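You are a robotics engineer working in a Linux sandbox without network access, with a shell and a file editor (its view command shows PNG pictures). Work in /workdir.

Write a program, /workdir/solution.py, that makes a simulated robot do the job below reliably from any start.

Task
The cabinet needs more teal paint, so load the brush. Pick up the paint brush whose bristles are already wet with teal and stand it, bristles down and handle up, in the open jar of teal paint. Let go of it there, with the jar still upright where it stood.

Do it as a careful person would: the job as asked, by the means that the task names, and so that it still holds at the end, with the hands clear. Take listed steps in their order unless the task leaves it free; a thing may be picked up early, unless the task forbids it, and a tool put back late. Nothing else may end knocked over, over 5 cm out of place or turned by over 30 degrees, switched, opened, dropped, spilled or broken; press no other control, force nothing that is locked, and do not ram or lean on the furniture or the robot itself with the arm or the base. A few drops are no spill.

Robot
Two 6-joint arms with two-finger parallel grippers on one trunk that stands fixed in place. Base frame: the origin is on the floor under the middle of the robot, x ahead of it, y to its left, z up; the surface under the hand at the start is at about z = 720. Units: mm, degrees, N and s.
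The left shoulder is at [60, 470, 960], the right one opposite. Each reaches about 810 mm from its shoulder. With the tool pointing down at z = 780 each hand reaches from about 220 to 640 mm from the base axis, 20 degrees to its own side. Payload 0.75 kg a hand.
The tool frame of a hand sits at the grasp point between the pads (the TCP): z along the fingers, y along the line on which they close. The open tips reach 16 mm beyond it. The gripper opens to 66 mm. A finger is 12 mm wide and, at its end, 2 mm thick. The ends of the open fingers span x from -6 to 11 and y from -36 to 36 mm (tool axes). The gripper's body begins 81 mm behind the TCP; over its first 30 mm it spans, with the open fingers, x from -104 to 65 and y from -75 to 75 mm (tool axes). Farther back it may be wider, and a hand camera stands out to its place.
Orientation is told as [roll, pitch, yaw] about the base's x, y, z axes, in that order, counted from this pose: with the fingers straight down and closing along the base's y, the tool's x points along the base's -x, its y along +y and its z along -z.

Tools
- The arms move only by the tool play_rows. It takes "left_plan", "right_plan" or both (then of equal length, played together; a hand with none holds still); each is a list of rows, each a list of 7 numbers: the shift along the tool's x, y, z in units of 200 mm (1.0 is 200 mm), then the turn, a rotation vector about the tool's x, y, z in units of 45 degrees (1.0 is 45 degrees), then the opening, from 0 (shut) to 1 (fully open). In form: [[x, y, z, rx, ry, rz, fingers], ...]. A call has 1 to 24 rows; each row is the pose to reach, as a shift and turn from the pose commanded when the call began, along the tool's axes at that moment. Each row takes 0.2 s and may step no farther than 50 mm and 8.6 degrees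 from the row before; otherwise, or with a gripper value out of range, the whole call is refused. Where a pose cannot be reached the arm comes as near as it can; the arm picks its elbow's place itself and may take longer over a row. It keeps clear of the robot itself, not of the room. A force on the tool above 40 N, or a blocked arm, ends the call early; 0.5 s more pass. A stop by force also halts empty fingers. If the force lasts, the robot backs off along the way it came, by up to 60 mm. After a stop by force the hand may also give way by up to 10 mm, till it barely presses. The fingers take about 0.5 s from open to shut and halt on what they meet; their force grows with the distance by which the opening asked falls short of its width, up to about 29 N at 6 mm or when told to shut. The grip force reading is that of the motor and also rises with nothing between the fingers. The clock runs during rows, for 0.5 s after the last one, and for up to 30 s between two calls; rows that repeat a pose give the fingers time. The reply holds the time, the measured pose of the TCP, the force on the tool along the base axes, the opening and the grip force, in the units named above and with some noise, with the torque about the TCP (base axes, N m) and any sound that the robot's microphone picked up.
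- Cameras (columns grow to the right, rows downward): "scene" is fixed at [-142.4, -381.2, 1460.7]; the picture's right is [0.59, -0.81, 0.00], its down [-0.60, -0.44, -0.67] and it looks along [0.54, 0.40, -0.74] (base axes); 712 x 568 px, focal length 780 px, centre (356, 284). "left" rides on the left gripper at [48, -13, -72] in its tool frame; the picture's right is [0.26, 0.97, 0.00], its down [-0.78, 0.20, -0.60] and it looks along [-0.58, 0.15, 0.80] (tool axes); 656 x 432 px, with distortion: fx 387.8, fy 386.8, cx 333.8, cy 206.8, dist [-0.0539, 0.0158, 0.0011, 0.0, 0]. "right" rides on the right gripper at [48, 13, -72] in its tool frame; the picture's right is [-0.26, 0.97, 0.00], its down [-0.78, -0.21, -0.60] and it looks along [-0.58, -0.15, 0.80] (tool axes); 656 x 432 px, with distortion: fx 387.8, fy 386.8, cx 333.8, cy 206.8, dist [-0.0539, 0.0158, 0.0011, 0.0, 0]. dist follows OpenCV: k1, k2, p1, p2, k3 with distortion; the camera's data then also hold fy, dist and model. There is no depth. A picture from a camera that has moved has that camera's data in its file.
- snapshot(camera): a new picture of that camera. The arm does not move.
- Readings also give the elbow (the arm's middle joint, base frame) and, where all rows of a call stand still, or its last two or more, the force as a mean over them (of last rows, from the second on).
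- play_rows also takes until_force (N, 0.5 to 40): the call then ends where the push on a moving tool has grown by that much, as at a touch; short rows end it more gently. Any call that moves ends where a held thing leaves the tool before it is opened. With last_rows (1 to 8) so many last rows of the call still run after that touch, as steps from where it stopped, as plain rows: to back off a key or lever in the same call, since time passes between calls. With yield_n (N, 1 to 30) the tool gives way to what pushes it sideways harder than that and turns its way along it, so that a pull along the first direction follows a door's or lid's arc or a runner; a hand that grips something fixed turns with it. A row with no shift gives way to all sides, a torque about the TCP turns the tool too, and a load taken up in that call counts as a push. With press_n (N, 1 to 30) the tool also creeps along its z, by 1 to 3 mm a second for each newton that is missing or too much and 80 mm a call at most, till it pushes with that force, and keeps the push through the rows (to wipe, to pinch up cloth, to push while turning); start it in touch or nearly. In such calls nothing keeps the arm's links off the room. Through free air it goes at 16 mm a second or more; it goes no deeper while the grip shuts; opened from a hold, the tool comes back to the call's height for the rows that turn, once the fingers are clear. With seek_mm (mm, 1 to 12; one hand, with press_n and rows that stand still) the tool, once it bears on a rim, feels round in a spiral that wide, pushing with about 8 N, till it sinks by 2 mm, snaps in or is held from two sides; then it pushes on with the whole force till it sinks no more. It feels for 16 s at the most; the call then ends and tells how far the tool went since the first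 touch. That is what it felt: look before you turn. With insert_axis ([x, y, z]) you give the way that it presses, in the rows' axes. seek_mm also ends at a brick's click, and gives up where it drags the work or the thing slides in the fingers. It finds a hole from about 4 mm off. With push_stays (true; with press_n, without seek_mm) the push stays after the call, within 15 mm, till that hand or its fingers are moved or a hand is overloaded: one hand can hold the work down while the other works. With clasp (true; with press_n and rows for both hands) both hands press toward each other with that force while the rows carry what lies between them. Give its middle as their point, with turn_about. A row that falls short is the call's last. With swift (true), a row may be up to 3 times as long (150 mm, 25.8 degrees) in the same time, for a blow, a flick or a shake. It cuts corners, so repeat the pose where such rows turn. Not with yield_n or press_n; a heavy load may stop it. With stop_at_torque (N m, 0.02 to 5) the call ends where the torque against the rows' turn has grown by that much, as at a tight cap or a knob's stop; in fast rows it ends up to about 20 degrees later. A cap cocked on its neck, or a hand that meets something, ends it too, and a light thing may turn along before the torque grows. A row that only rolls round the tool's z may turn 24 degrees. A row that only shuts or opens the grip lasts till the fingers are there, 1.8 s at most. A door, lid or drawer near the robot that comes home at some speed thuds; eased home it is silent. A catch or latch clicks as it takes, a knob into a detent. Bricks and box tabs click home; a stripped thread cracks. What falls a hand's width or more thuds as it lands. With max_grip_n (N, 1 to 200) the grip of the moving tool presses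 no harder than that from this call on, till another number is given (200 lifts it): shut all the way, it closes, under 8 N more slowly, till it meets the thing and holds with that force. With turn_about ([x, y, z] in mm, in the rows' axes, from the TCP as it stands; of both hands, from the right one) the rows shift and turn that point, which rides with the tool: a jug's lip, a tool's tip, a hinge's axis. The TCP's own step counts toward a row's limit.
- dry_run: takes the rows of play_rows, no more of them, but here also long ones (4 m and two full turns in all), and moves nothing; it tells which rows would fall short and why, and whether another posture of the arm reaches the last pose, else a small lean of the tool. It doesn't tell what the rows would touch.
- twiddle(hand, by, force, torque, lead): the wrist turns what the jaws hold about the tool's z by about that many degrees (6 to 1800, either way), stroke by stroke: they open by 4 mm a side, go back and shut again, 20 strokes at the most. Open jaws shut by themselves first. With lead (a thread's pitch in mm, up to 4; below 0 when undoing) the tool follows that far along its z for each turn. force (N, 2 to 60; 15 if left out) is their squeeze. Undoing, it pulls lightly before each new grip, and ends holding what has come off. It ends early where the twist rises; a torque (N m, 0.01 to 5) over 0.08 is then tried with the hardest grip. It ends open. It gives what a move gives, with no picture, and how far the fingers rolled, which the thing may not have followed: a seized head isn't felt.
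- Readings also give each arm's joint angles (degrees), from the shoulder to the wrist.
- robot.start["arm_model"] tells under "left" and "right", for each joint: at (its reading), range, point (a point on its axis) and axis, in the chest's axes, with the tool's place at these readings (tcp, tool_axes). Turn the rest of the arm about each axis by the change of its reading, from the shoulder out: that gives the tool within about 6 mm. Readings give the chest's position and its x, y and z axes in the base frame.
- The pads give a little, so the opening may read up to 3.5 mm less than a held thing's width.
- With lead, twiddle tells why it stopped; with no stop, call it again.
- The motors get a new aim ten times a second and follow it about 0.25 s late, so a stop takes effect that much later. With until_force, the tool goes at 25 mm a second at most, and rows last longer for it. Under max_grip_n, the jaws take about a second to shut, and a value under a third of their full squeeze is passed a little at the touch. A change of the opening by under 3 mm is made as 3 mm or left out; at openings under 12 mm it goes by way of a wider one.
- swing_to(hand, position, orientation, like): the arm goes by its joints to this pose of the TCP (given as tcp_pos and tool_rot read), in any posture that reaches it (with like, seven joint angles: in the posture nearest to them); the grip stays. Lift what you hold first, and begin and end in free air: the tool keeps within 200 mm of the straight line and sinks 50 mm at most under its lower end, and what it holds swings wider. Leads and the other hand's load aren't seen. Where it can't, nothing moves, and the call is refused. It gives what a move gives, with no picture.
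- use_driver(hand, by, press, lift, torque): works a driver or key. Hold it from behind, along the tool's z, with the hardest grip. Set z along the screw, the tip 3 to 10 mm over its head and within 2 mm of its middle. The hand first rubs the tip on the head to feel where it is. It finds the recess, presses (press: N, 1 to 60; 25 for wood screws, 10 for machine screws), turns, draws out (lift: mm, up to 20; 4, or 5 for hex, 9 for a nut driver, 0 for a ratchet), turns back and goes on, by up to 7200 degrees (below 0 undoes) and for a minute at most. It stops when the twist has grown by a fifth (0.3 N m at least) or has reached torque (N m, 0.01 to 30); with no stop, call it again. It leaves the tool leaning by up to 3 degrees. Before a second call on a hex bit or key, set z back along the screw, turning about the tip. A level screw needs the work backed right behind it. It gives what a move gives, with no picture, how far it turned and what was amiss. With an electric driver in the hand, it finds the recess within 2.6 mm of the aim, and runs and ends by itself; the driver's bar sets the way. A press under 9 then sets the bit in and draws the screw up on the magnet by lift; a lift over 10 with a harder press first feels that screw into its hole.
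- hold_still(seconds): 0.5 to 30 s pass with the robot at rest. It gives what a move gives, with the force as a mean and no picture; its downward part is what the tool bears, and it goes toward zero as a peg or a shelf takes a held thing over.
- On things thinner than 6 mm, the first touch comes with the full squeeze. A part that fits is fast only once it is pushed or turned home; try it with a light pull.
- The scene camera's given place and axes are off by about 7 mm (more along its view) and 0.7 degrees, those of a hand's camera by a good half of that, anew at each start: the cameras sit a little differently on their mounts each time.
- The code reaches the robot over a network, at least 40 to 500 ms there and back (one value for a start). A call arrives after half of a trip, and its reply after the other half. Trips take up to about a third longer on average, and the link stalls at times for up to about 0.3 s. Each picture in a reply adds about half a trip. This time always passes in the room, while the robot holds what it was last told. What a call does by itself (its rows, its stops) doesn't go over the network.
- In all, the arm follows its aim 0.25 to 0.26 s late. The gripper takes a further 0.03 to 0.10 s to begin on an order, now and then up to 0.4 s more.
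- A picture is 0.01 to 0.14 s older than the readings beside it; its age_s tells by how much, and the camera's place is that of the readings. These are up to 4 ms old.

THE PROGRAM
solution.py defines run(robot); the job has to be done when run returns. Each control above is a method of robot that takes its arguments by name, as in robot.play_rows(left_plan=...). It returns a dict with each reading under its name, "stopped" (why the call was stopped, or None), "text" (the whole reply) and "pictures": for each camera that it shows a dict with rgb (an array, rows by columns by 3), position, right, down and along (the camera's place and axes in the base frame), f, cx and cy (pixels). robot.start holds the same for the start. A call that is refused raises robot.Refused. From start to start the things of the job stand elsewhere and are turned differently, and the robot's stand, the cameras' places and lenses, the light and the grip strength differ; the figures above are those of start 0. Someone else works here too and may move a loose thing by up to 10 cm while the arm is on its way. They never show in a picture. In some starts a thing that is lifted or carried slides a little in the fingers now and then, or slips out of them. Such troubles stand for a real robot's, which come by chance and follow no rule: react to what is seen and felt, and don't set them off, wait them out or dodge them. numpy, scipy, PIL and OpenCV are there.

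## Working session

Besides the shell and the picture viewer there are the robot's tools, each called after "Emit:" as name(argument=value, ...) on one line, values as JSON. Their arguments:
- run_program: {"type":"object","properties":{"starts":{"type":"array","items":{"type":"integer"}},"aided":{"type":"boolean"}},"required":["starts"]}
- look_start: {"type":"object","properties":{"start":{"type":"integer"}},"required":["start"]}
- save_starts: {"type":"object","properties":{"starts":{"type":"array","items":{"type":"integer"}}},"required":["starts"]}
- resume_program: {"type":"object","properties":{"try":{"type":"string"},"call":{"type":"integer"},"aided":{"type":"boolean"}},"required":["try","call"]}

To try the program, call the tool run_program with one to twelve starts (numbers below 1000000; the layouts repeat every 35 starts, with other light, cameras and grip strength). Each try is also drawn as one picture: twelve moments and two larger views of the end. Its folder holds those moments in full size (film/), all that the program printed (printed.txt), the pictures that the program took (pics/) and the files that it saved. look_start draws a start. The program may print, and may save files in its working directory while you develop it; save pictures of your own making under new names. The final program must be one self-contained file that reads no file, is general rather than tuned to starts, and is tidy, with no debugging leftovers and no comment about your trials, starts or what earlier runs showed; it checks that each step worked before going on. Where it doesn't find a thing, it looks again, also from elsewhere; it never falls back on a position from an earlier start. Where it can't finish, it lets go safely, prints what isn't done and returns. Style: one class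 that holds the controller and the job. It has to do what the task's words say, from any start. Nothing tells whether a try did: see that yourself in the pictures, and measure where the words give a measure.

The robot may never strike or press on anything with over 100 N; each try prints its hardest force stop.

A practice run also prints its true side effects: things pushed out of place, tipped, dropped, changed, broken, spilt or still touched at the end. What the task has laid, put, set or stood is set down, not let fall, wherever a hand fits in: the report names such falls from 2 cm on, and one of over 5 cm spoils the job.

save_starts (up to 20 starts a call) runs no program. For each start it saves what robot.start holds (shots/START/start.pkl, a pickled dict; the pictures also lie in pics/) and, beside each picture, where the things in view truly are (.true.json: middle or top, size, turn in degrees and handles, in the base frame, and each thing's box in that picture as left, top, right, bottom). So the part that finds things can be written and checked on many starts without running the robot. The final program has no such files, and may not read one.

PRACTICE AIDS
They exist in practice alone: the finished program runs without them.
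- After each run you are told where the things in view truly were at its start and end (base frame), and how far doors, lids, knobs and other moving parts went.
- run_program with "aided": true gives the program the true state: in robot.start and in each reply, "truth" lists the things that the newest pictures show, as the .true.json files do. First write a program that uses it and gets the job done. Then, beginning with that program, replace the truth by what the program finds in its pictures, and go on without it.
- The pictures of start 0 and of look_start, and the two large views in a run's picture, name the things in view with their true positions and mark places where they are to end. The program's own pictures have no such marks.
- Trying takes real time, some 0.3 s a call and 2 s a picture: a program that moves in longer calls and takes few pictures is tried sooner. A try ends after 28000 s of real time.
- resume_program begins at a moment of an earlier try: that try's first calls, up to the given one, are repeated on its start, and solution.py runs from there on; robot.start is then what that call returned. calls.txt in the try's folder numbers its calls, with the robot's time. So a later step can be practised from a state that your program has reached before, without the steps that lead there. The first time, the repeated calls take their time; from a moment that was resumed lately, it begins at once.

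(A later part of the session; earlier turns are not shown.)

View /workdir/dev/m0.png

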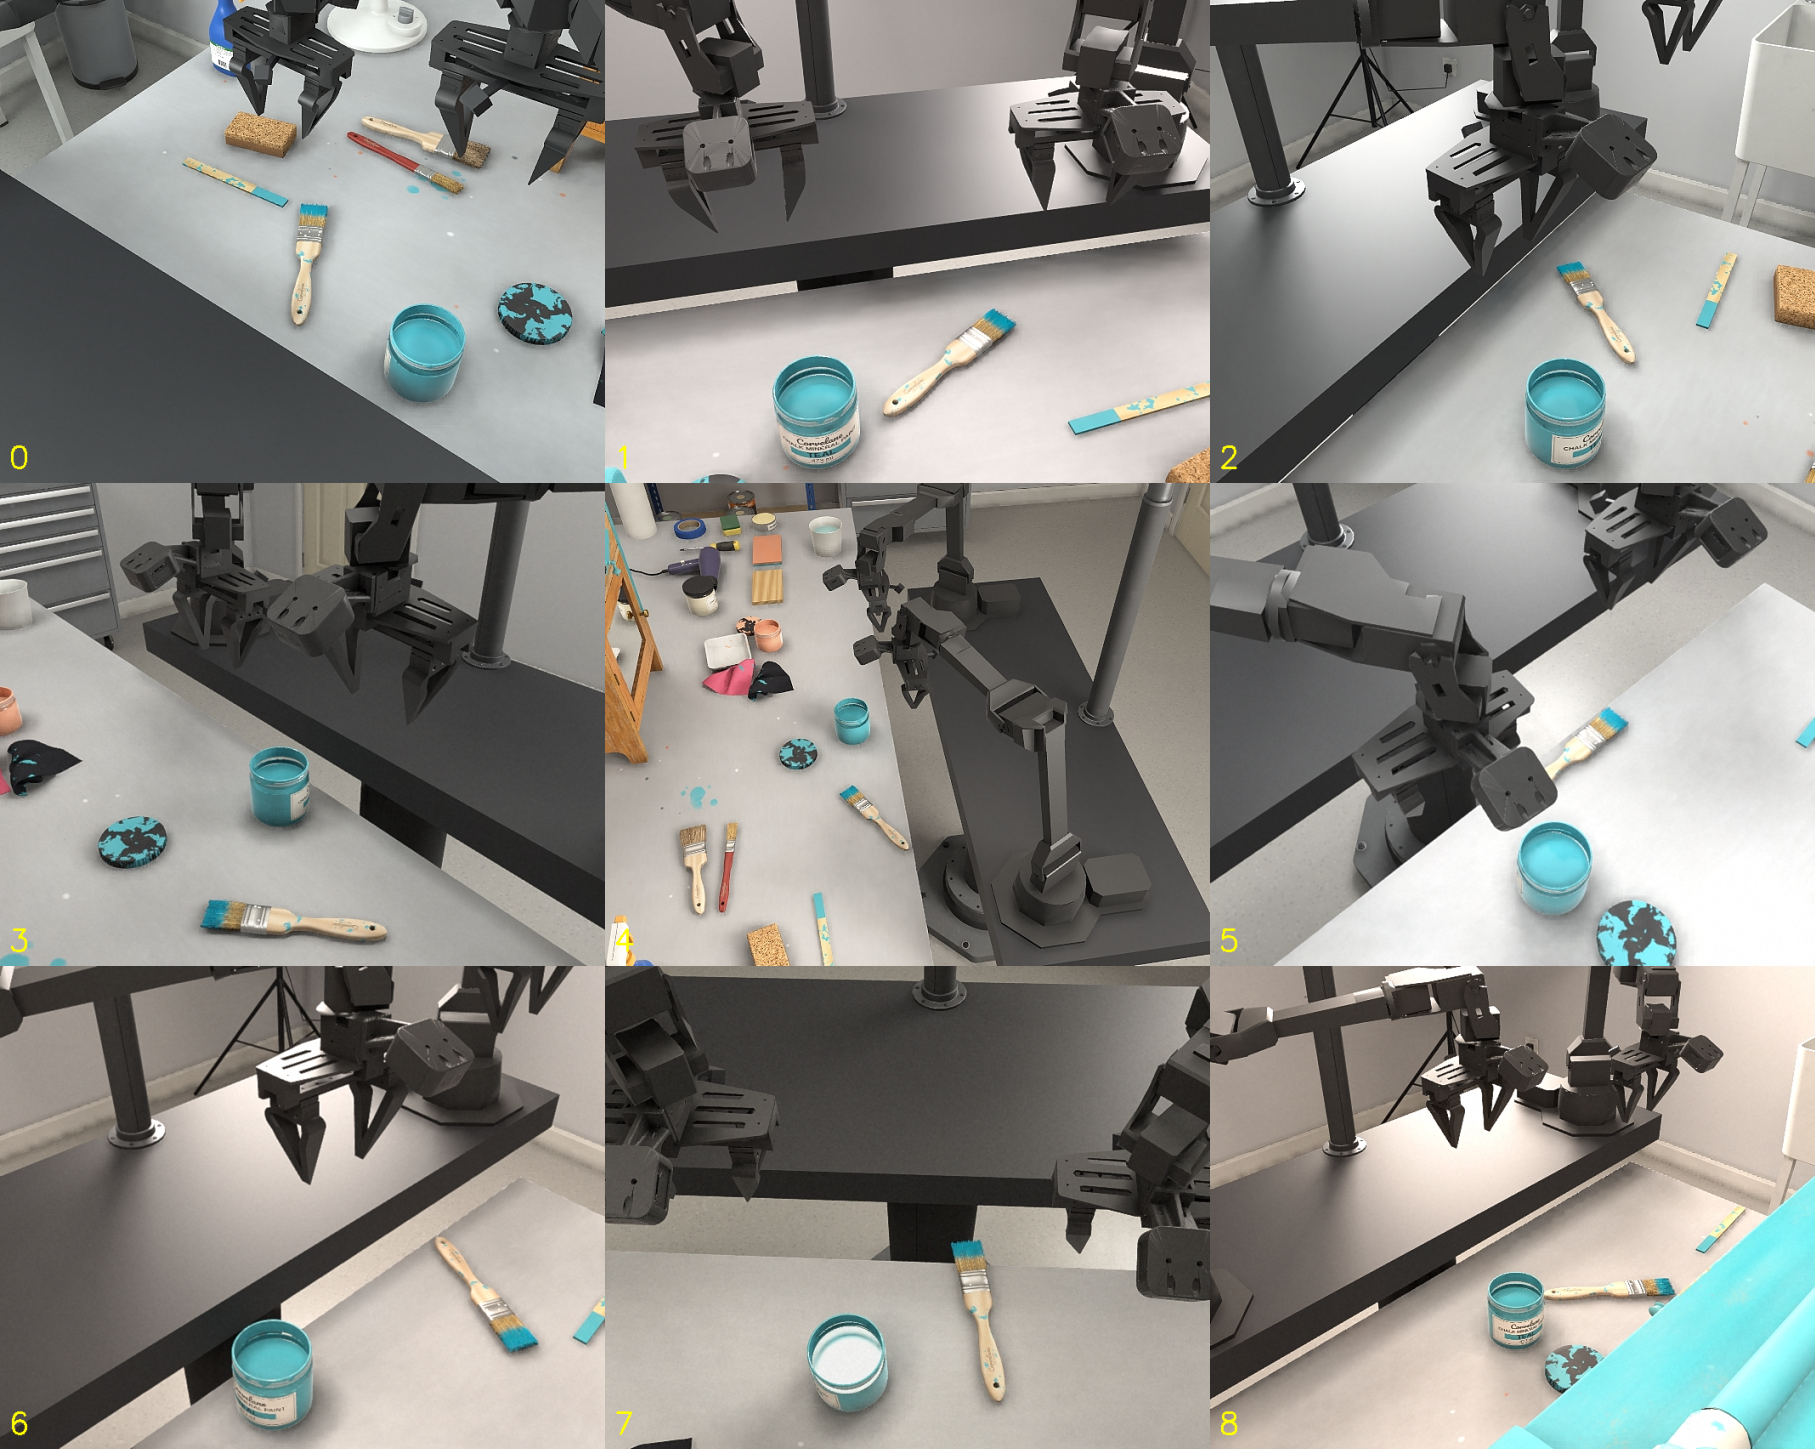

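View /workdir/dev/m1.png

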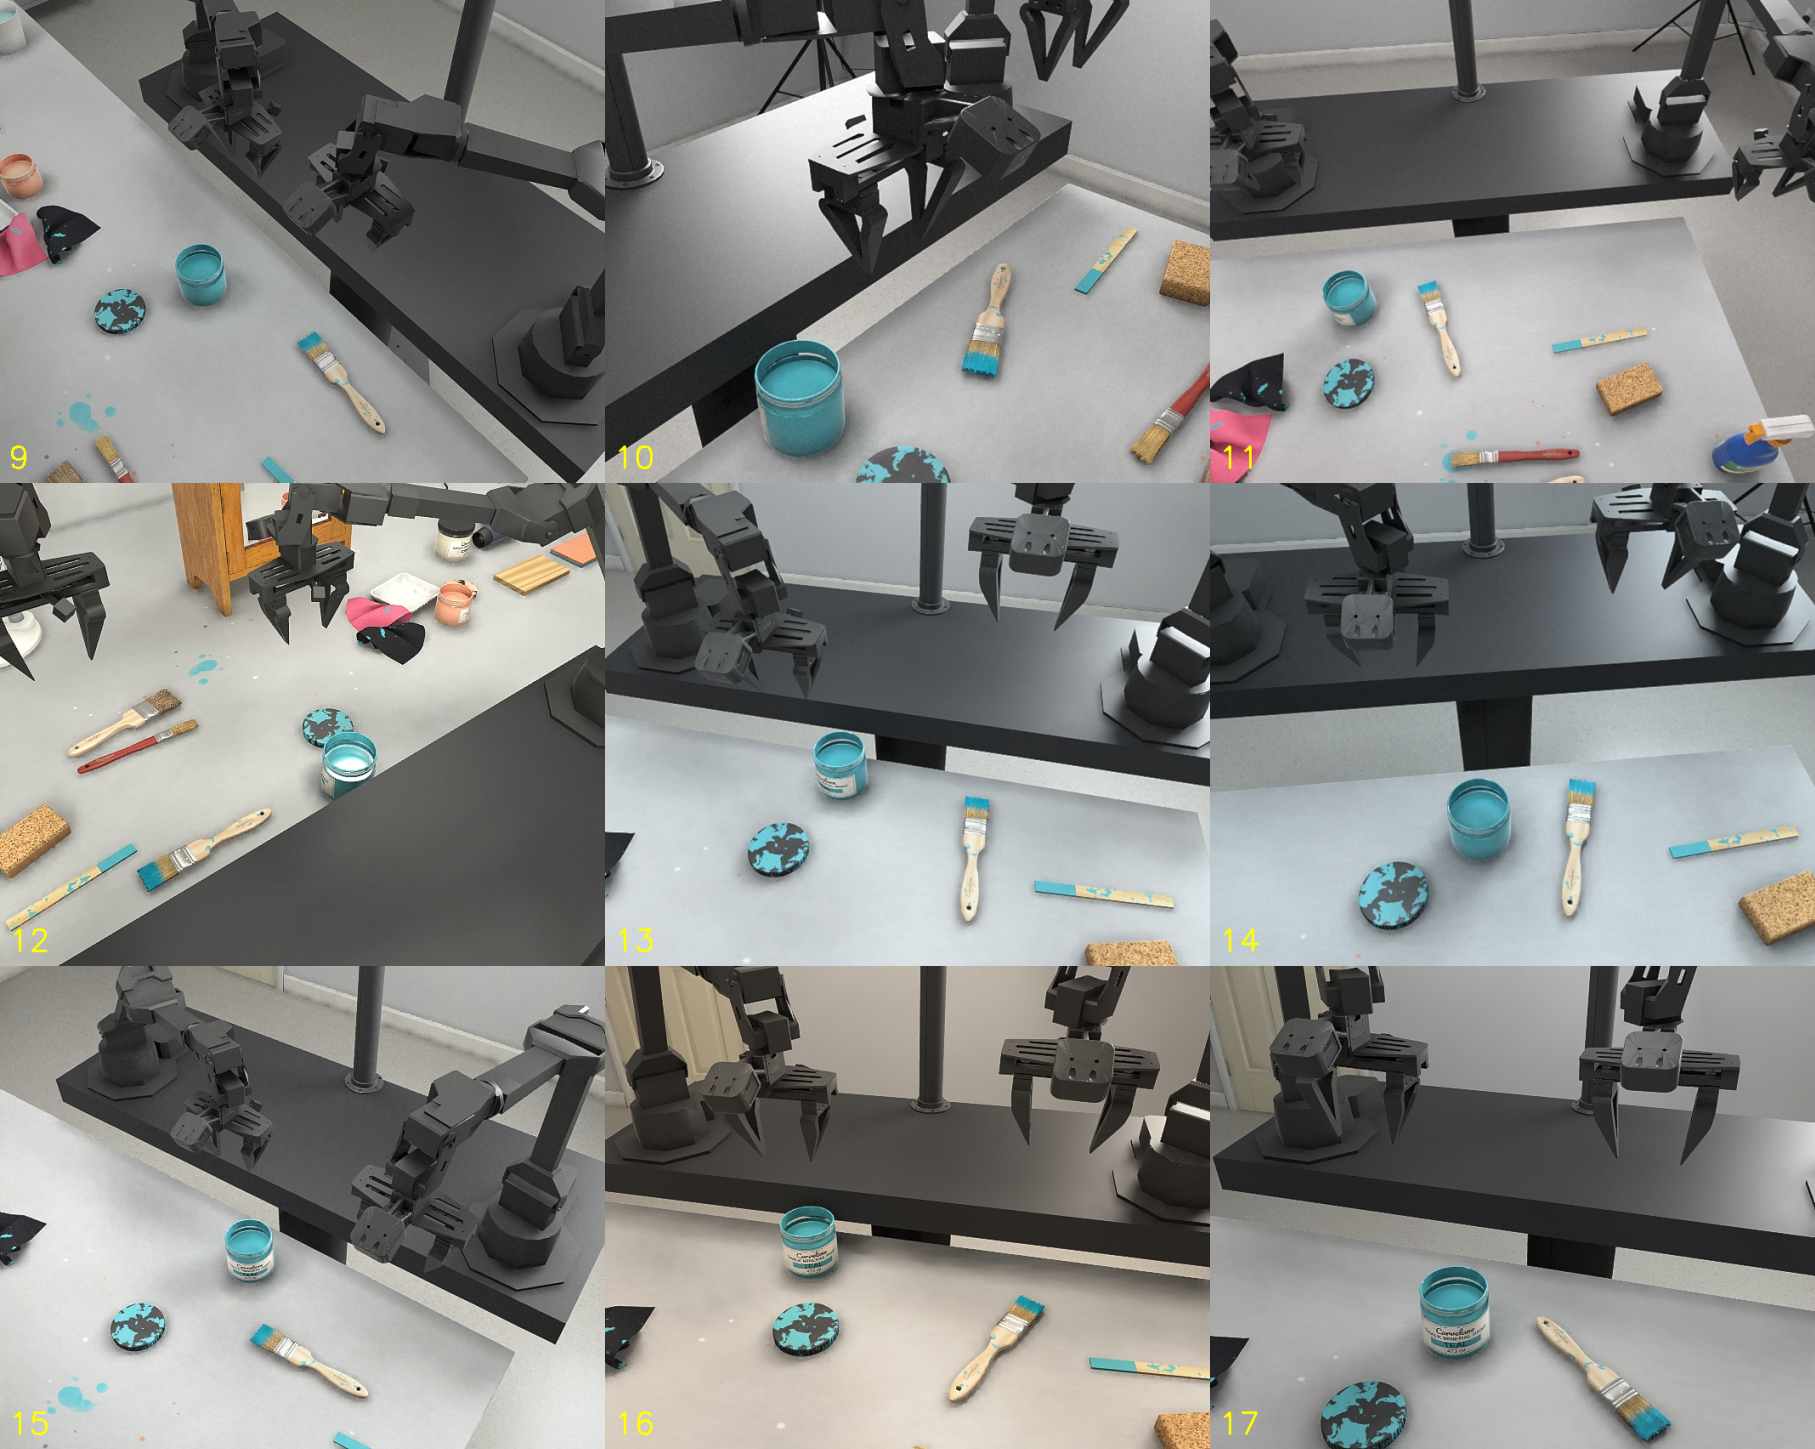

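View /workdir/dev/m2.png

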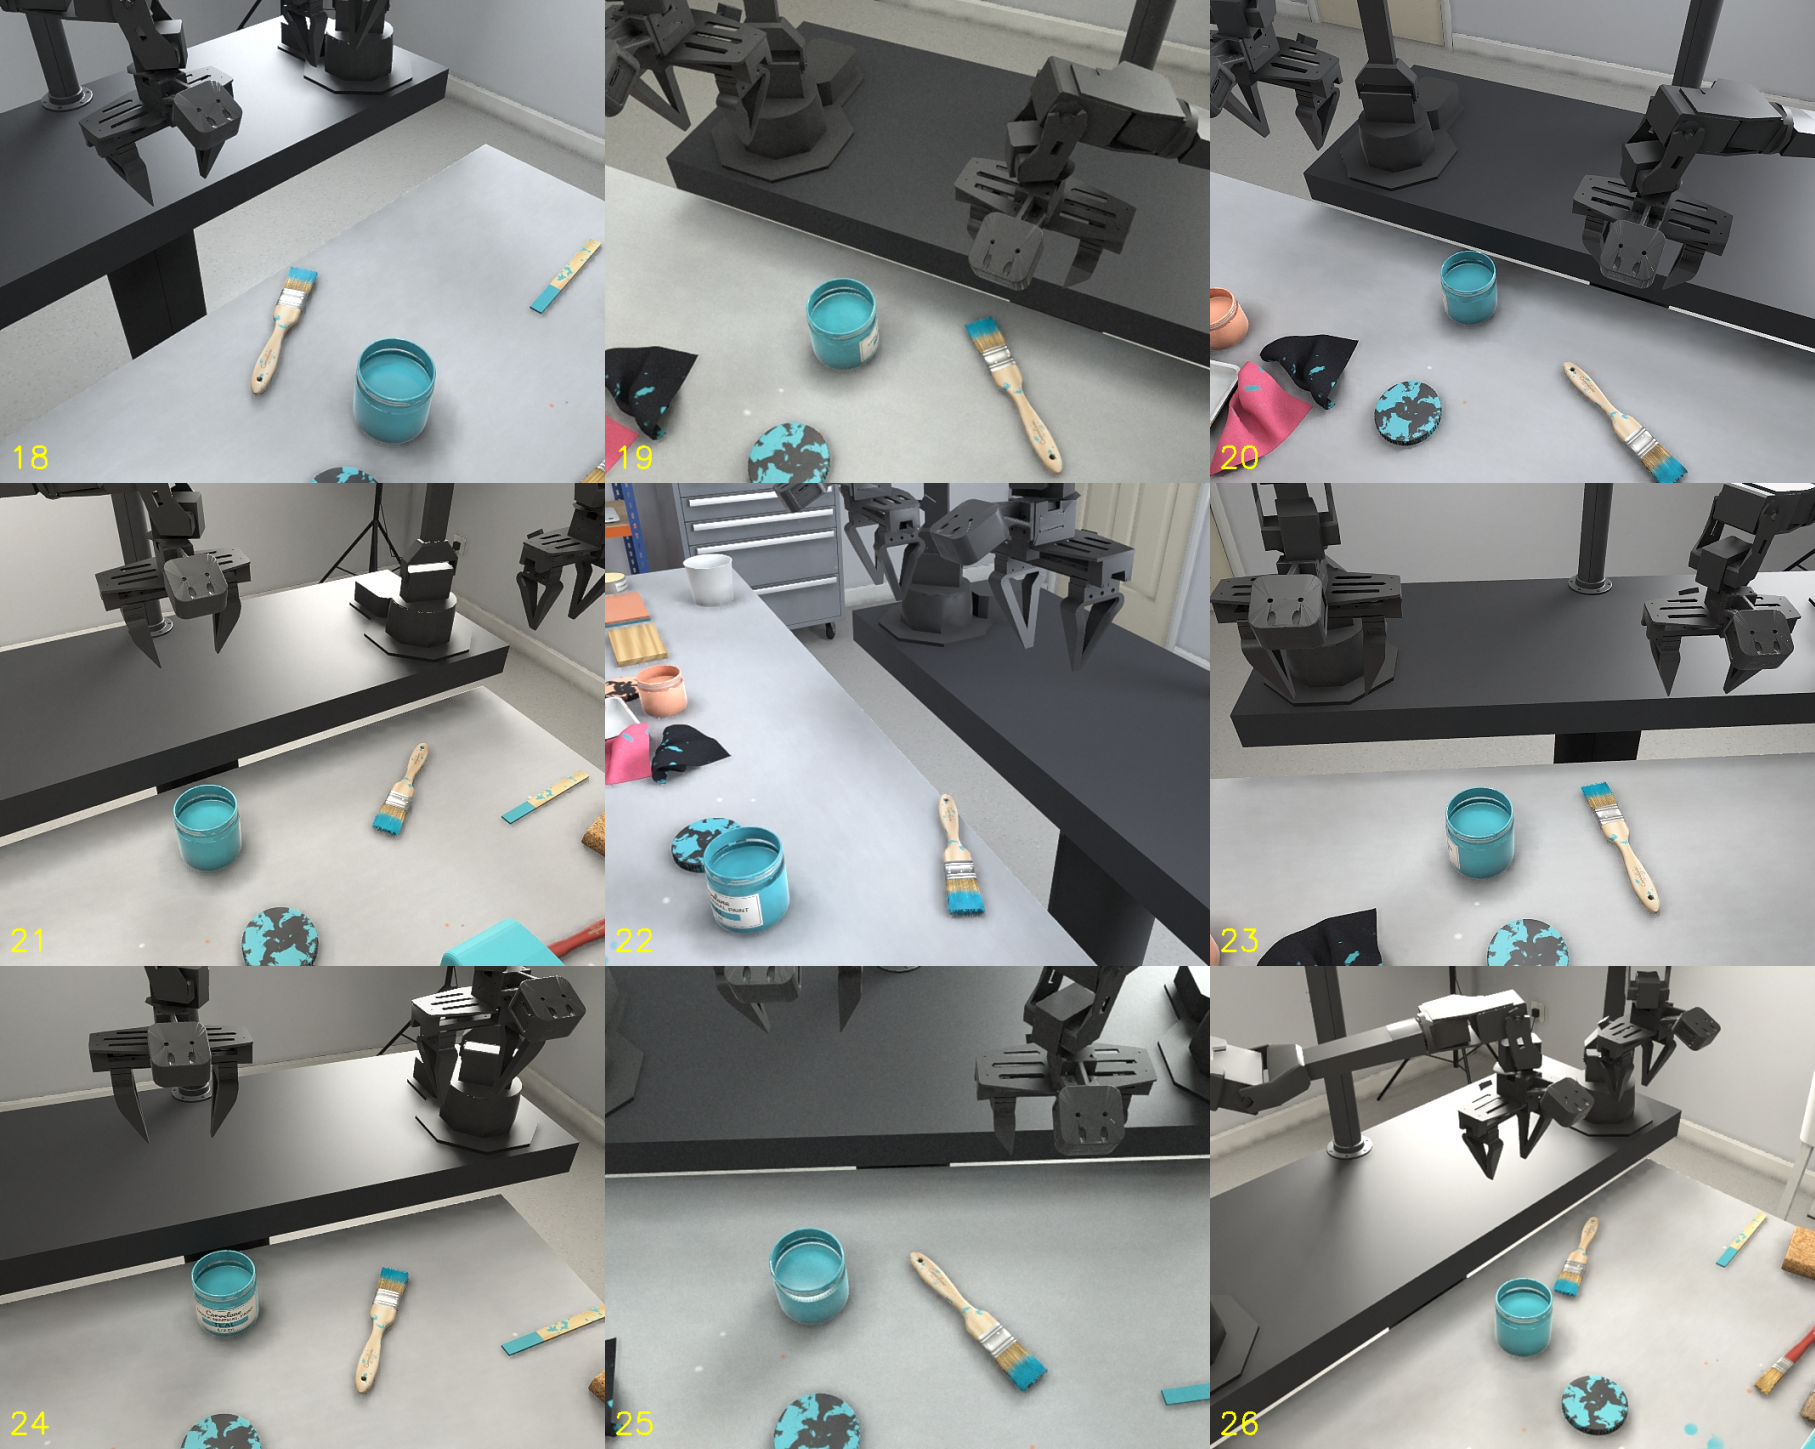

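View /workdir/dev/m3.png

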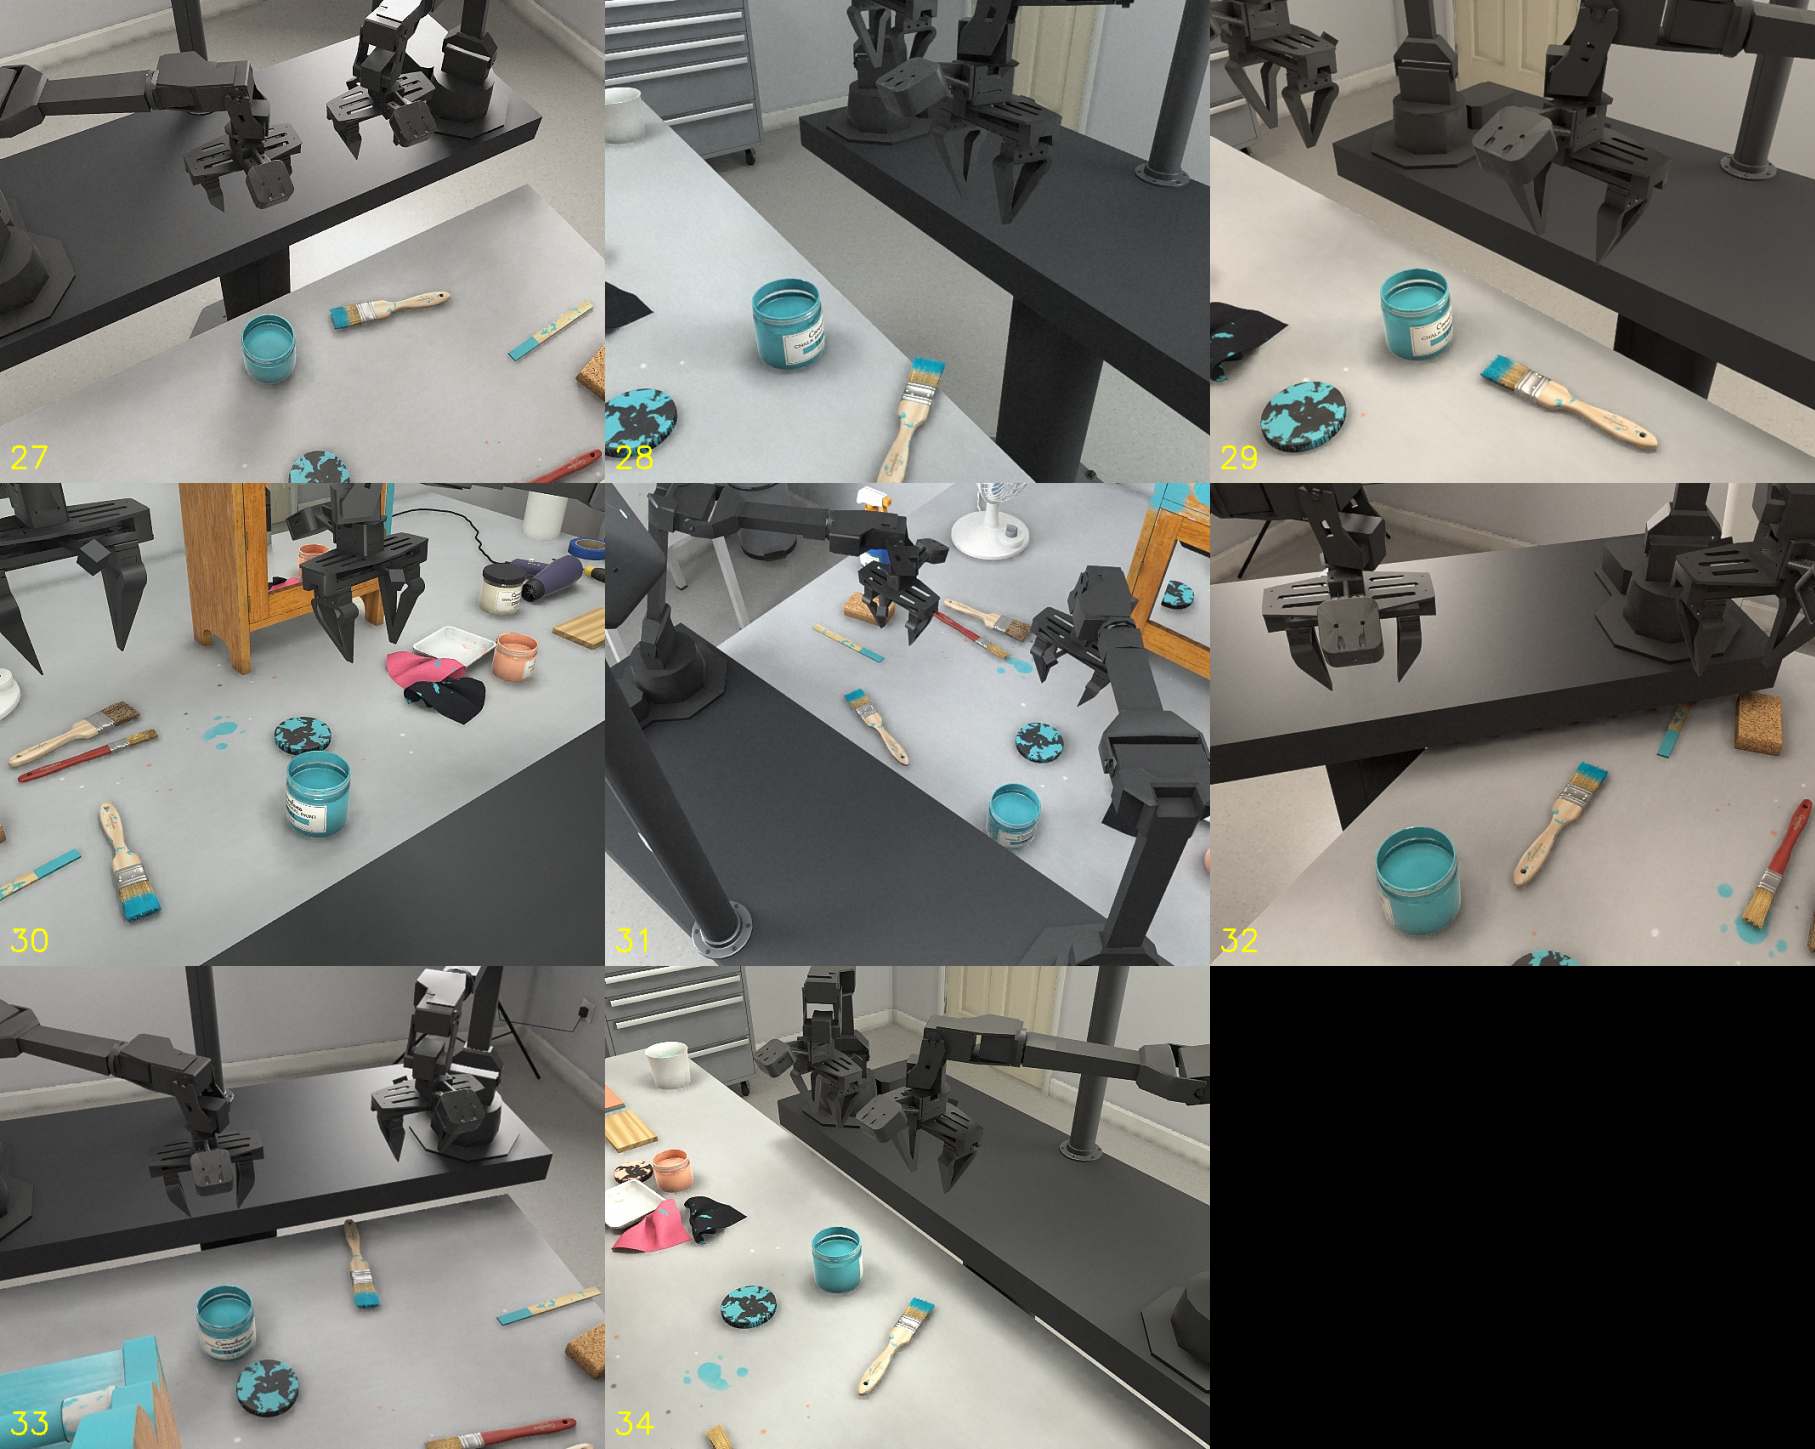

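```bash
cd /workdir; cat > dev/tr.py <<'E'
import json,pickle
def truth(s):
    T={}
    for c in ['scene','left','right']:
        for t in json.load(open(f'shots/{s}/pics/000_{c}.true.json'))['things']:
            T.setdefault(t['name'],dict(t,cams=[]))['cams'].append(c)
    return T
if __name__=='__main__':
    names={}
    for s in range(35):
        T=truth(s); d=pickle.load(open(f'shots/{s}/start.pkl','rb'))
        b=T.get('wet paint brush');j=T.get('teal paint jar')
        f=lambda t: None if t is None else (t['centre'],t['size'],t['yaw'],t['tilt'],''.join(c[0] for c in t['cams']))
        print(s,f(b),f(j),d['chest position'][2])
        for n in T: names[n]=names.get(n,0)+1
    print(names)
    for s in range(35):
        d=pickle.load(open(f'shots/{s}/start.pkl','rb'))
        print(s,d['left_tcp_pos'],d['left_tool_rot'],d['right_tcp_pos'],d['right_tool_rot'],d['pictures']['scene']['position'],d['pictures']['scene']['f'],d['arm_model']['left']['point'][1])
E
python3 dev/tr.py
```

```text
0 ([369.0, -6.0, 727.0], [228.0, 43.0, 14.0], 30.0, 0, 'slr') ([306.0, -229.0, 764.0], [90.0, 90.0, 88.0], 160.0, 0, 'slr') 959.9
1 ([324.0, 95.0, 727.0], [228.0, 43.0, 14.0], 123.0, 0, 'slr') ([394.0, -77.0, 764.0], [90.0, 90.0, 88.0], 88.0, 0, 'slr') 959.9
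2 ([306.0, 146.0, 727.0], [228.0, 43.0, 14.0], 142.0, 0, 'slr') ([374.0, -73.0, 764.0], [90.0, 90.0, 88.0], 87.0, 0, 'slr') 960.2
3 ([405.0, 142.0, 727.0], [228.0, 43.0, 14.0], -50.0, 0, 'slr') ([271.0, -41.0, 764.0], [90.0, 90.0, 88.0], -125.0, 0, 'slr') 960.1
4 ([365.0, 156.0, 727.0], [228.0, 43.0, 14.0], -57.0, 0, 'slr') ([392.0, -134.0, 764.0], [90.0, 90.0, 88.0], -9.0, 0, 'slr') 960.0
5 ([322.0, 49.0, 727.0], [228.0, 43.0, 14.0], 91.0, 0, 'slr') ([440.0, -98.0, 764.0], [90.0, 90.0, 88.0], -86.0, 0, 'slr') 960.0
6 ([306.0, 210.0, 727.0], [228.0, 43.0, 14.0], -24.0, 0, 'slr') ([250.0, -113.0, 764.0], [90.0, 90.0, 88.0], 8.0, 0, 'slr') 960.0
7 ([323.0, 68.0, 727.0], [228.0, 43.0, 14.0], -170.0, 0, 'slr') ([410.0, -93.0, 764.0], [90.0, 90.0, 88.0], 5.0, 0, 'slr') 959.7
8 ([396.0, 117.0, 727.0], [228.0, 43.0, 14.0], 50.0, 0, 'slr') ([345.0, -63.0, 764.0], [90.0, 90.0, 88.0], 66.0, 0, 'slr') 960.3
9 ([306.0, 227.0, 727.0], [228.0, 43.0, 14.0], -96.0, 0, 'slr') ([370.0, -106.0, 764.0], [90.0, 90.0, 88.0], -3.0, 0, 'slr') 960.1
10 ([301.0, 206.0, 727.0], [228.0, 43.0, 14.0], -64.0, 0, 'slr') ([250.0, -83.0, 764.0], [90.0, 90.0, 88.0], -79.0, 0, 'slr') 960.1
11 ([426.0, -104.0, 727.0], [228.0, 43.0, 14.0], -165.0, 0, 'slr') ([358.0, -286.0, 764.0], [90.0, 90.0, 88.0], 23.0, 0, 'slr') 960.3
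12 ([288.0, 182.0, 727.0], [228.0, 43.0, 14.0], 89.0, 0, 'slr') ([258.0, -71.0, 764.0], [90.0, 90.0, 88.0], 125.0, 0, 'slr') 959.9
13 ([363.0, 181.0, 727.0], [228.0, 43.0, 14.0], -177.0, 0, 'slr') ([260.0, -70.0, 764.0], [90.0, 90.0, 88.0], 65.0, 0, 'slr') 959.9
14 ([445.0, 93.0, 727.0], [228.0, 43.0, 14.0], 165.0, 0, 'slr') ([414.0, -48.0, 764.0], [90.0, 90.0, 88.0], -93.0, 0, 'slr') 960.0
15 ([413.0, 264.0, 727.0], [228.0, 43.0, 14.0], -89.0, 0, 'slr') ([295.0, 47.0, 764.0], [90.0, 90.0, 88.0], 127.0, 0, 'slr') 960.0
16 ([366.0, 200.0, 727.0], [228.0, 43.0, 14.0], 155.0, 0, 'slr') ([238.0, -124.0, 764.0], [90.0, 90.0, 88.0], 117.0, 0, 'slr') 960.0
17 ([388.0, 84.0, 727.0], [228.0, 43.0, 14.0], 49.0, 0, 'slr') ([369.0, -103.0, 764.0], [90.0, 90.0, 88.0], 109.0, 0, 'slr') 959.9
18 ([383.0, 0.0, 727.0], [228.0, 43.0, 14.0], 122.0, 0, 'slr') ([572.0, 12.0, 764.0], [90.0, 90.0, 88.0], -147.0, 0, 'slr') 960.1
19 ([278.0, -16.0, 727.0], [228.0, 43.0, 14.0], -136.0, 0, 'slr') ([296.0, -251.0, 764.0], [90.0, 90.0, 88.0], -140.0, 0, 'slr') 960.0
20 ([371.0, 46.0, 727.0], [228.0, 43.0, 14.0], 59.0, 0, 'slr') ([258.0, -237.0, 764.0], [90.0, 90.0, 88.0], -14.0, 0, 'slr') 959.9
21 ([315.0, 271.0, 727.0], [228.0, 43.0, 14.0], -53.0, 0, 'slr') ([287.0, -63.0, 764.0], [90.0, 90.0, 88.0], -139.0, 0, 'slr') 959.9
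22 ([286.0, -13.0, 727.0], [228.0, 43.0, 14.0], 67.0, 0, 'slr') ([554.0, -42.0, 764.0], [90.0, 90.0, 88.0], 107.0, 0, 'slr') 959.8
23 ([362.0, -40.0, 727.0], [228.0, 43.0, 14.0], -170.0, 0, 'slr') ([364.0, -237.0, 764.0], [90.0, 90.0, 88.0], -25.0, 0, 'slr') 960.1
24 ([359.0, 158.0, 727.0], [228.0, 43.0, 14.0], 144.0, 0, 'slr') ([265.0, -43.0, 764.0], [90.0, 90.0, 88.0], 74.0, 0, 'slr') 960.1
25 ([384.0, 63.0, 727.0], [228.0, 43.0, 14.0], 37.0, 0, 'slr') ([343.0, -134.0, 764.0], [90.0, 90.0, 88.0], -91.0, 0, 'slr') 960.1
26 ([248.0, 177.0, 727.0], [228.0, 43.0, 14.0], -66.0, 0, 'slr') ([307.0, -43.0, 764.0], [90.0, 90.0, 88.0], -135.0, 0, 'slr') 959.9
27 ([364.0, 120.0, 727.0], [228.0, 43.0, 14.0], -106.0, 0, 'slr') ([350.0, -126.0, 764.0], [90.0, 90.0, 88.0], -138.0, 0, 'slr') 959.8
28 ([412.0, 121.0, 727.0], [228.0, 43.0, 14.0], -140.0, 0, 'slr') ([461.0, -87.0, 764.0], [90.0, 90.0, 88.0], -140.0, 0, 'slr') 959.9
29 ([310.0, 10.0, 727.0], [228.0, 43.0, 14.0], -83.0, 0, 'slr') ([343.0, -214.0, 764.0], [90.0, 90.0, 88.0], -158.0, 0, 'slr') 960.1
30 ([462.0, 235.0, 727.0], [228.0, 43.0, 14.0], 168.0, 0, 'slr') ([366.0, -25.0, 764.0], [90.0, 90.0, 88.0], 171.0, 0, 'slr') 960.1
31 ([296.0, 144.0, 727.0], [228.0, 43.0, 14.0], 72.0, 0, 'slr') ([274.0, -202.0, 764.0], [90.0, 90.0, 88.0], -14.0, 0, 'slr') 960.1
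32 ([311.0, 222.0, 727.0], [228.0, 43.0, 14.0], 136.0, 0, 'slr') ([386.0, 31.0, 764.0], [90.0, 90.0, 88.0], -35.0, 0, 'slr') 959.8
33 ([250.0, 183.0, 727.0], [228.0, 43.0, 14.0], -10.0, 0, 'slr') ([366.0, -79.0, 764.0], [90.0, 90.0, 88.0], 91.0, 0, 'slr') 959.9
34 ([373.0, 105.0, 727.0], [228.0, 43.0, 14.0], -156.0, 0, 'slr') ([349.0, -96.0, 764.0], [90.0, 90.0, 88.0], -77.0, 0, 'slr') 960.0
{'wet paint brush': 35, 'teal paint jar': 35, 'used stir stick': 26, 'teal paint jar lid': 33, 'sanding block': 15, 'narrow paint brush': 14, 'black rag': 17, 'wide paint brush': 4, 'pink rag': 6, 'water mister trigger': 9, 'water mister': 2, 'mirror door': 5, 'coral paint jar': 3, 'white paint tray': 1}
0 [353.3, 11.7, 991.3] [0.7, 0.6, -0.1] [339.4, -244.4, 1069.2] [-0.4, 0.5, -0.1] [-142.4 -381.2 1460.7] 780.3 [60.0, 470.0, 0.0]
1 [365.7, 202.9, 994.3] [0.3, 0.5, 0.0] [332.5, -122.8, 993.4] [-0.6, 0.3, 0.1] [ 836.4  -67.1 1343.1] 744.3 [60.0, 470.0, 0.0]
2 [343.9, 238.8, 1099.0] [0.5, 0.4, -0.1] [332.9, -119.8, 1017.0] [-0.6, 0.4, 0.0] [ 566.2 -468.  1312.8] 685.5 [60.0, 470.0, 0.0]
3 [361.3, 211.1, 1058.0] [0.4, 0.5, -0.1] [348.0, -63.5, 1017.7] [-0.7, 0.6, 0.1] [ 734.8  516.3 1322.8] 698.7 [60.0, 470.0, 0.0]
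4 [273.5, 97.1, 1066.6] [0.7, 0.4, -0.1] [315.7, -160.9, 1071.2] [-0.5, 0.4, 0.0] [ 420.6 1072.7 2002.4] 780.3 [60.0, 470.0, 0.0]
5 [335.3, 114.4, 1031.0] [0.7, 0.5, -0.1] [375.1, -184.7, 994.2] [-0.4, 0.5, 0.1] [ 624.7 -323.5 1482.1] 718.0 [60.0, 470.0, 0.0]
6 [291.5, 202.4, 1122.1] [0.4, 0.2, 0.0] [283.8, -58.1, 1055.1] [-0.6, 0.3, 0.0] [ 630.8 -416.5 1383. ] 779.8 [60.0, 470.0, 0.0]
7 [380.7, 173.8, 994.1] [0.5, 0.5, -0.1] [367.1, -200.1, 1046.5] [-0.4, 0.4, 0.0] [ 6.9460e+02 -1.2000e+00  1.4971e+03] 742.7 [60.0, 470.0, 0.0]
8 [361.4, 211.1, 1030.4] [0.5, 0.4, -0.1] [278.1, -81.1, 1066.5] [-0.5, 0.4, 0.1] [ 898.6 -653.2 1474.3] 780.3 [60.0, 470.0, 0.0]
9 [290.1, 204.3, 1118.7] [0.5, 0.4, -0.1] [285.5, -51.6, 1068.7] [-0.7, 0.4, 0.0] [ 720.3  571.7 1826.7] 780.3 [60.0, 470.0, 0.0]
10 [353.3, 224.4, 1079.7] [0.3, 0.5, -0.1] [351.3, -43.5, 992.5] [-0.7, 0.4, 0.0] [ 666.8 -378.9 1312.7] 780.3 [60.0, 470.0, 0.0]
11 [395.5, 470.6, 1036.7] [0.0, 0.6, -0.1] [311.0, -323.6, 1073.0] [-0.2, 0.4, 0.1] [8.7030e+02 9.0000e-01 1.6244e+03] 554.5 [60.0, 470.0, 0.0]
12 [381.2, 282.1, 1087.3] [0.4, 0.6, 0.0] [351.0, -46.6, 1013.1] [-0.7, 0.5, 0.1] [-212.6  369.  1502.7] 683.0 [60.0, 470.0, 0.0]
13 [288.2, 206.9, 1117.8] [0.5, 0.4, 0.0] [338.5, -104.8, 992.8] [-0.6, 0.4, 0.1] [ 821.5  178.8 1421.4] 592.1 [60.0, 470.0, 0.0]
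14 [308.9, 174.1, 1080.7] [0.6, 0.5, -0.1] [325.7, -138.3, 1017.5] [-0.5, 0.5, -0.1] [ 845.7  -37.1 1469.6] 648.6 [60.0, 470.0, 0.0]
15 [392.0, 395.2, 1090.2] [0.0, 0.5, -0.1] [288.9, 21.0, 991.6] [-0.7, 0.4, 0.1] [ 907.1  591.5 1737.7] 780.3 [60.0, 470.0, 0.0]
16 [342.6, 239.3, 1045.6] [0.3, 0.5, 0.0] [341.5, -93.3, 993.9] [-0.5, 0.2, 0.0] [ 911.8  196.  1315.6] 630.4 [60.0, 470.0, 0.0]
17 [334.3, 117.2, 1019.4] [0.6, 0.5, -0.1] [369.2, -196.3, 1020.6] [-0.4, 0.5, 0.1] [ 909.1  111.4 1290.8] 680.6 [60.0, 470.0, 0.0]
18 [321.5, 149.1, 1063.8] [0.6, 0.5, -0.1] [337.9, -104.4, 992.6] [-0.7, 0.5, 0.0] [ 828.  -353.8 1377.8] 729.7 [60.0, 470.0, 0.0]
19 [287.8, -35.8, 991.7] [0.8, 0.3, -0.1] [343.3, -334.7, 1103.7] [-0.3, 0.4, 0.0] [ 693.7   16.  1476. ] 754.8 [60.0, 470.0, 0.0]
20 [353.4, 25.4, 1021.8] [0.8, 0.5, -0.1] [388.4, -372.3, 1124.6] [-0.2, 0.5, 0.0] [ 782.2   49.6 1499.5] 669.2 [60.0, 470.0, 0.0]
21 [405.9, 391.6, 1052.2] [0.2, 0.5, -0.1] [284.5, -56.1, 1050.5] [-0.7, 0.2, -0.1] [ 814.5 -185.5 1376.4] 642.5 [60.0, 470.0, 0.0]
22 [271.5, 102.3, 1072.2] [0.6, 0.4, 0.0] [326.9, -136.6, 1061.6] [-0.6, 0.4, 0.0] [ 650.   556.5 1326.5] 780.3 [60.0, 470.0, 0.0]
23 [353.5, 17.8, 991.5] [0.7, 0.5, -0.1] [415.3, -373.2, 1057.2] [-0.1, 0.5, 0.1] [ 864.5 -221.9 1376.4] 682.4 [60.0, 470.0, 0.0]
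24 [338.6, 246.3, 1084.5] [0.4, 0.3, -0.1] [281.9, -67.5, 1063.7] [-0.7, 0.4, 0.0] [ 820.8 -105.7 1389.2] 675.7 [60.0, 470.0, 0.0]
25 [332.0, 123.8, 994.1] [0.5, 0.4, -0.1] [265.2, -118.0, 1091.5] [-0.6, 0.3, 0.0] [ 755.2  -46.4 1485.1] 780.3 [60.0, 470.0, 0.0]
26 [302.9, 183.3, 1088.0] [0.5, 0.5, -0.1] [284.3, -56.9, 1054.7] [-0.6, 0.2, 0.0] [ 791.1 -591.1 1529.2] 780.3 [60.0, 470.0, 0.0]
27 [269.9, 106.9, 1073.3] [0.6, 0.3, 0.0] [269.9, -106.0, 1074.0] [-0.5, 0.3, 0.1] [ 847.1 -329.5 1776.4] 780.3 [60.0, 470.0, 0.0]
28 [326.9, 136.1, 1014.1] [0.6, 0.5, -0.1] [269.9, -105.7, 1076.5] [-0.6, 0.3, 0.1] [ 714.   534.1 1302.7] 734.0 [60.0, 470.0, 0.0]
29 [352.7, 31.5, 992.4] [0.7, 0.4, -0.1] [418.6, -305.0, 1035.0] [-0.2, 0.6, 0.1] [ 750.2  283.5 1319.4] 720.0 [60.0, 470.0, 0.0]
30 [312.0, 279.7, 1124.8] [0.3, 0.5, 0.0] [289.2, -22.0, 1035.5] [-0.7, 0.3, 0.1] [-188.5  426.3 1378.2] 775.6 [60.0, 470.0, 0.0]
31 [333.6, 117.7, 993.4] [0.6, 0.4, -0.1] [365.5, -204.1, 1038.6] [-0.4, 0.4, 0.0] [-327.5 -470.9 1806. ] 780.3 [60.0, 470.0, 0.0]
32 [424.9, 340.2, 1043.8] [0.1, 0.6, 0.0] [289.1, 16.2, 991.7] [-0.8, 0.4, 0.1] [ 853.1   21.2 1393.5] 780.3 [60.0, 470.0, 0.0]
33 [349.0, 230.0, 1036.5] [0.4, 0.7, -0.1] [344.0, -81.7, 992.6] [-0.7, 0.5, 0.1] [1062.1 -138.4 1583.2] 780.3 [60.0, 470.0, 0.0]
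34 [329.5, 130.9, 1056.0] [0.4, 0.3, -0.2] [328.4, -132.0, 1047.1] [-0.5, 0.5, 0.1] [ 827.8  704.4 1548.1] 780.3 [60.0, 470.0, 0.0]
```

```bash
cd /workdir; cat > dev/geo.py <<'E'
import numpy as np, cv2, json, pickle
from scipy.spatial.transform import Rotation as Rot
def camR(p): 
    R=np.array([p['right'],p['down'],p['along']],float).T
    u,_,v=np.linalg.svd(R); return u@v
def project(p,X,R=None,t=None):
    R=camR(p) if R is None else R; t=np.array(p['position']) if t is None else t
    c=(np.asarray(X,float)-t)@R
    x=c[...,0]/c[...,2];y=c[...,1]/c[...,2]
    if 'dist' in p:
        k1,k2,p1,p2,k3=p['dist'];r2=x*x+y*y;g=1+r2*(k1+r2*(k2+r2*k3))
        x,y=x*g+2*p1*x*y+p2*(r2+2*x*x),y*g+p1*(r2+2*y*y)+2*p2*x*y
    return np.stack([p['f']*x+p['cx'],p.get('fy',p['f'])*y+p['cy']],-1)
def ortho(p,z,x0,x1,y0,y1,s=1.):
    xs=np.arange(x0,x1,s);ys=np.arange(y0,y1,s)
    X,Y=np.meshgrid(xs,ys)
    uv=project(p,np.stack([X,Y,np.full_like(X,z)],-1)).astype(np.float32)
    return cv2.remap(p['rgb'],uv[...,0],uv[...,1],cv2.INTER_LINEAR)
def load(s): return pickle.load(open(f'/workdir/shots/{s}/start.pkl','rb'))
E
cat > dev/e1.py <<'E'
from geo import *
for s in range(0,35):
    d=load(s); out=[]
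    for c in ['scene','left','right']:
        p=d['pictures'][c]
        for t in json.load(open(f'shots/{s}/pics/000_{c}.true.json'))['things']:
            if t['name'] in('teal paint jar lid','teal paint jar'):
                b=t['box']; H,W=p['rgb'].shape[:2]
                if b[0]<=0 or b[1]<=0 or b[2]>=W or b[3]>=H: continue
                a=np.linspace(0,6.28,60); r=t['size'][0]/2
                P=np.array([[t['centre'][0]+r*np.cos(x),t['centre'][1]+r*np.sin(x),z] for x in a for z in t['foot_top_z']])
                uv=project(p,P); m=(uv.min(0)+uv.max(0))/2
                e=np.array([(b[0]+b[2])/2,(b[1]+b[3])/2])-m
                out.append(f"{c[0]}{t['name'][-3:]} {np.round(np.degrees(e/p['f']),1)}")
    print(s,' '.join(out), d['pictures']['left']['f'], d['pictures']['left']['rgb'].shape, d['pictures']['scene'].get('dist'))
# platform corners
def ray(p,u,v): return camR(p)@np.array([(u-p['cx'])/p['f'],(v-p['cy'])/p['f'],1])
def hit(p,u,v,z): r=ray(p,u,v); return p['position']+r*(z-p['position'][2])/r[2]
ims=[]
for s in [15,4,11,27]:
    p=load(s)['pictures']['scene']
    im=ortho(p,833,-400,400,-700,700,2.)
    im=np.clip(im*1.8,0,255).astype(np.uint8)
    for x in range(-400,400,100): cv2.line(im,((x+400)//2,0),((x+400)//2,700),(255,0,0) if x==0 else (0,255,0),1)
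    for y in range(-700,700,100): cv2.line(im,(0,(y+700)//2),(400,(y+700)//2),(255,0,0) if y==0 else (0,255,0),1)
    ims.append(im[:,:,::-1])
cv2.imwrite('dev/o.png',np.hstack(ims))
E
PYTHONPATH=dev python3 dev/e1.py
```

```text
Traceback (most recent call last):
  File "/workdir/dev/e1.py", line 1, in <module>
    from geo import *
  File "/workdir/dev/geo.py", line 1, in <module>
    import numpy as np, cv2, json, pickle
ModuleNotFoundError: No module named 'cv2'
```

View /workdir/dev/o.png

```text
The path /workdir/dev/o.png does not exist. Please provide a valid path.
```

```bash
cd /workdir; echo $PYTHONPATH; python3 dev/e1.py
```

```text
  File "/workdir/dev/e1.py", line 8, in <module>
    b=t['box']; H,W=p['rgb'].shape[:2]
      ~^^^^^^^
KeyError: 'box'
```

View /workdir/dev/o.png

```text
The path /workdir/dev/o.png does not exist. Please provide a valid path.
```

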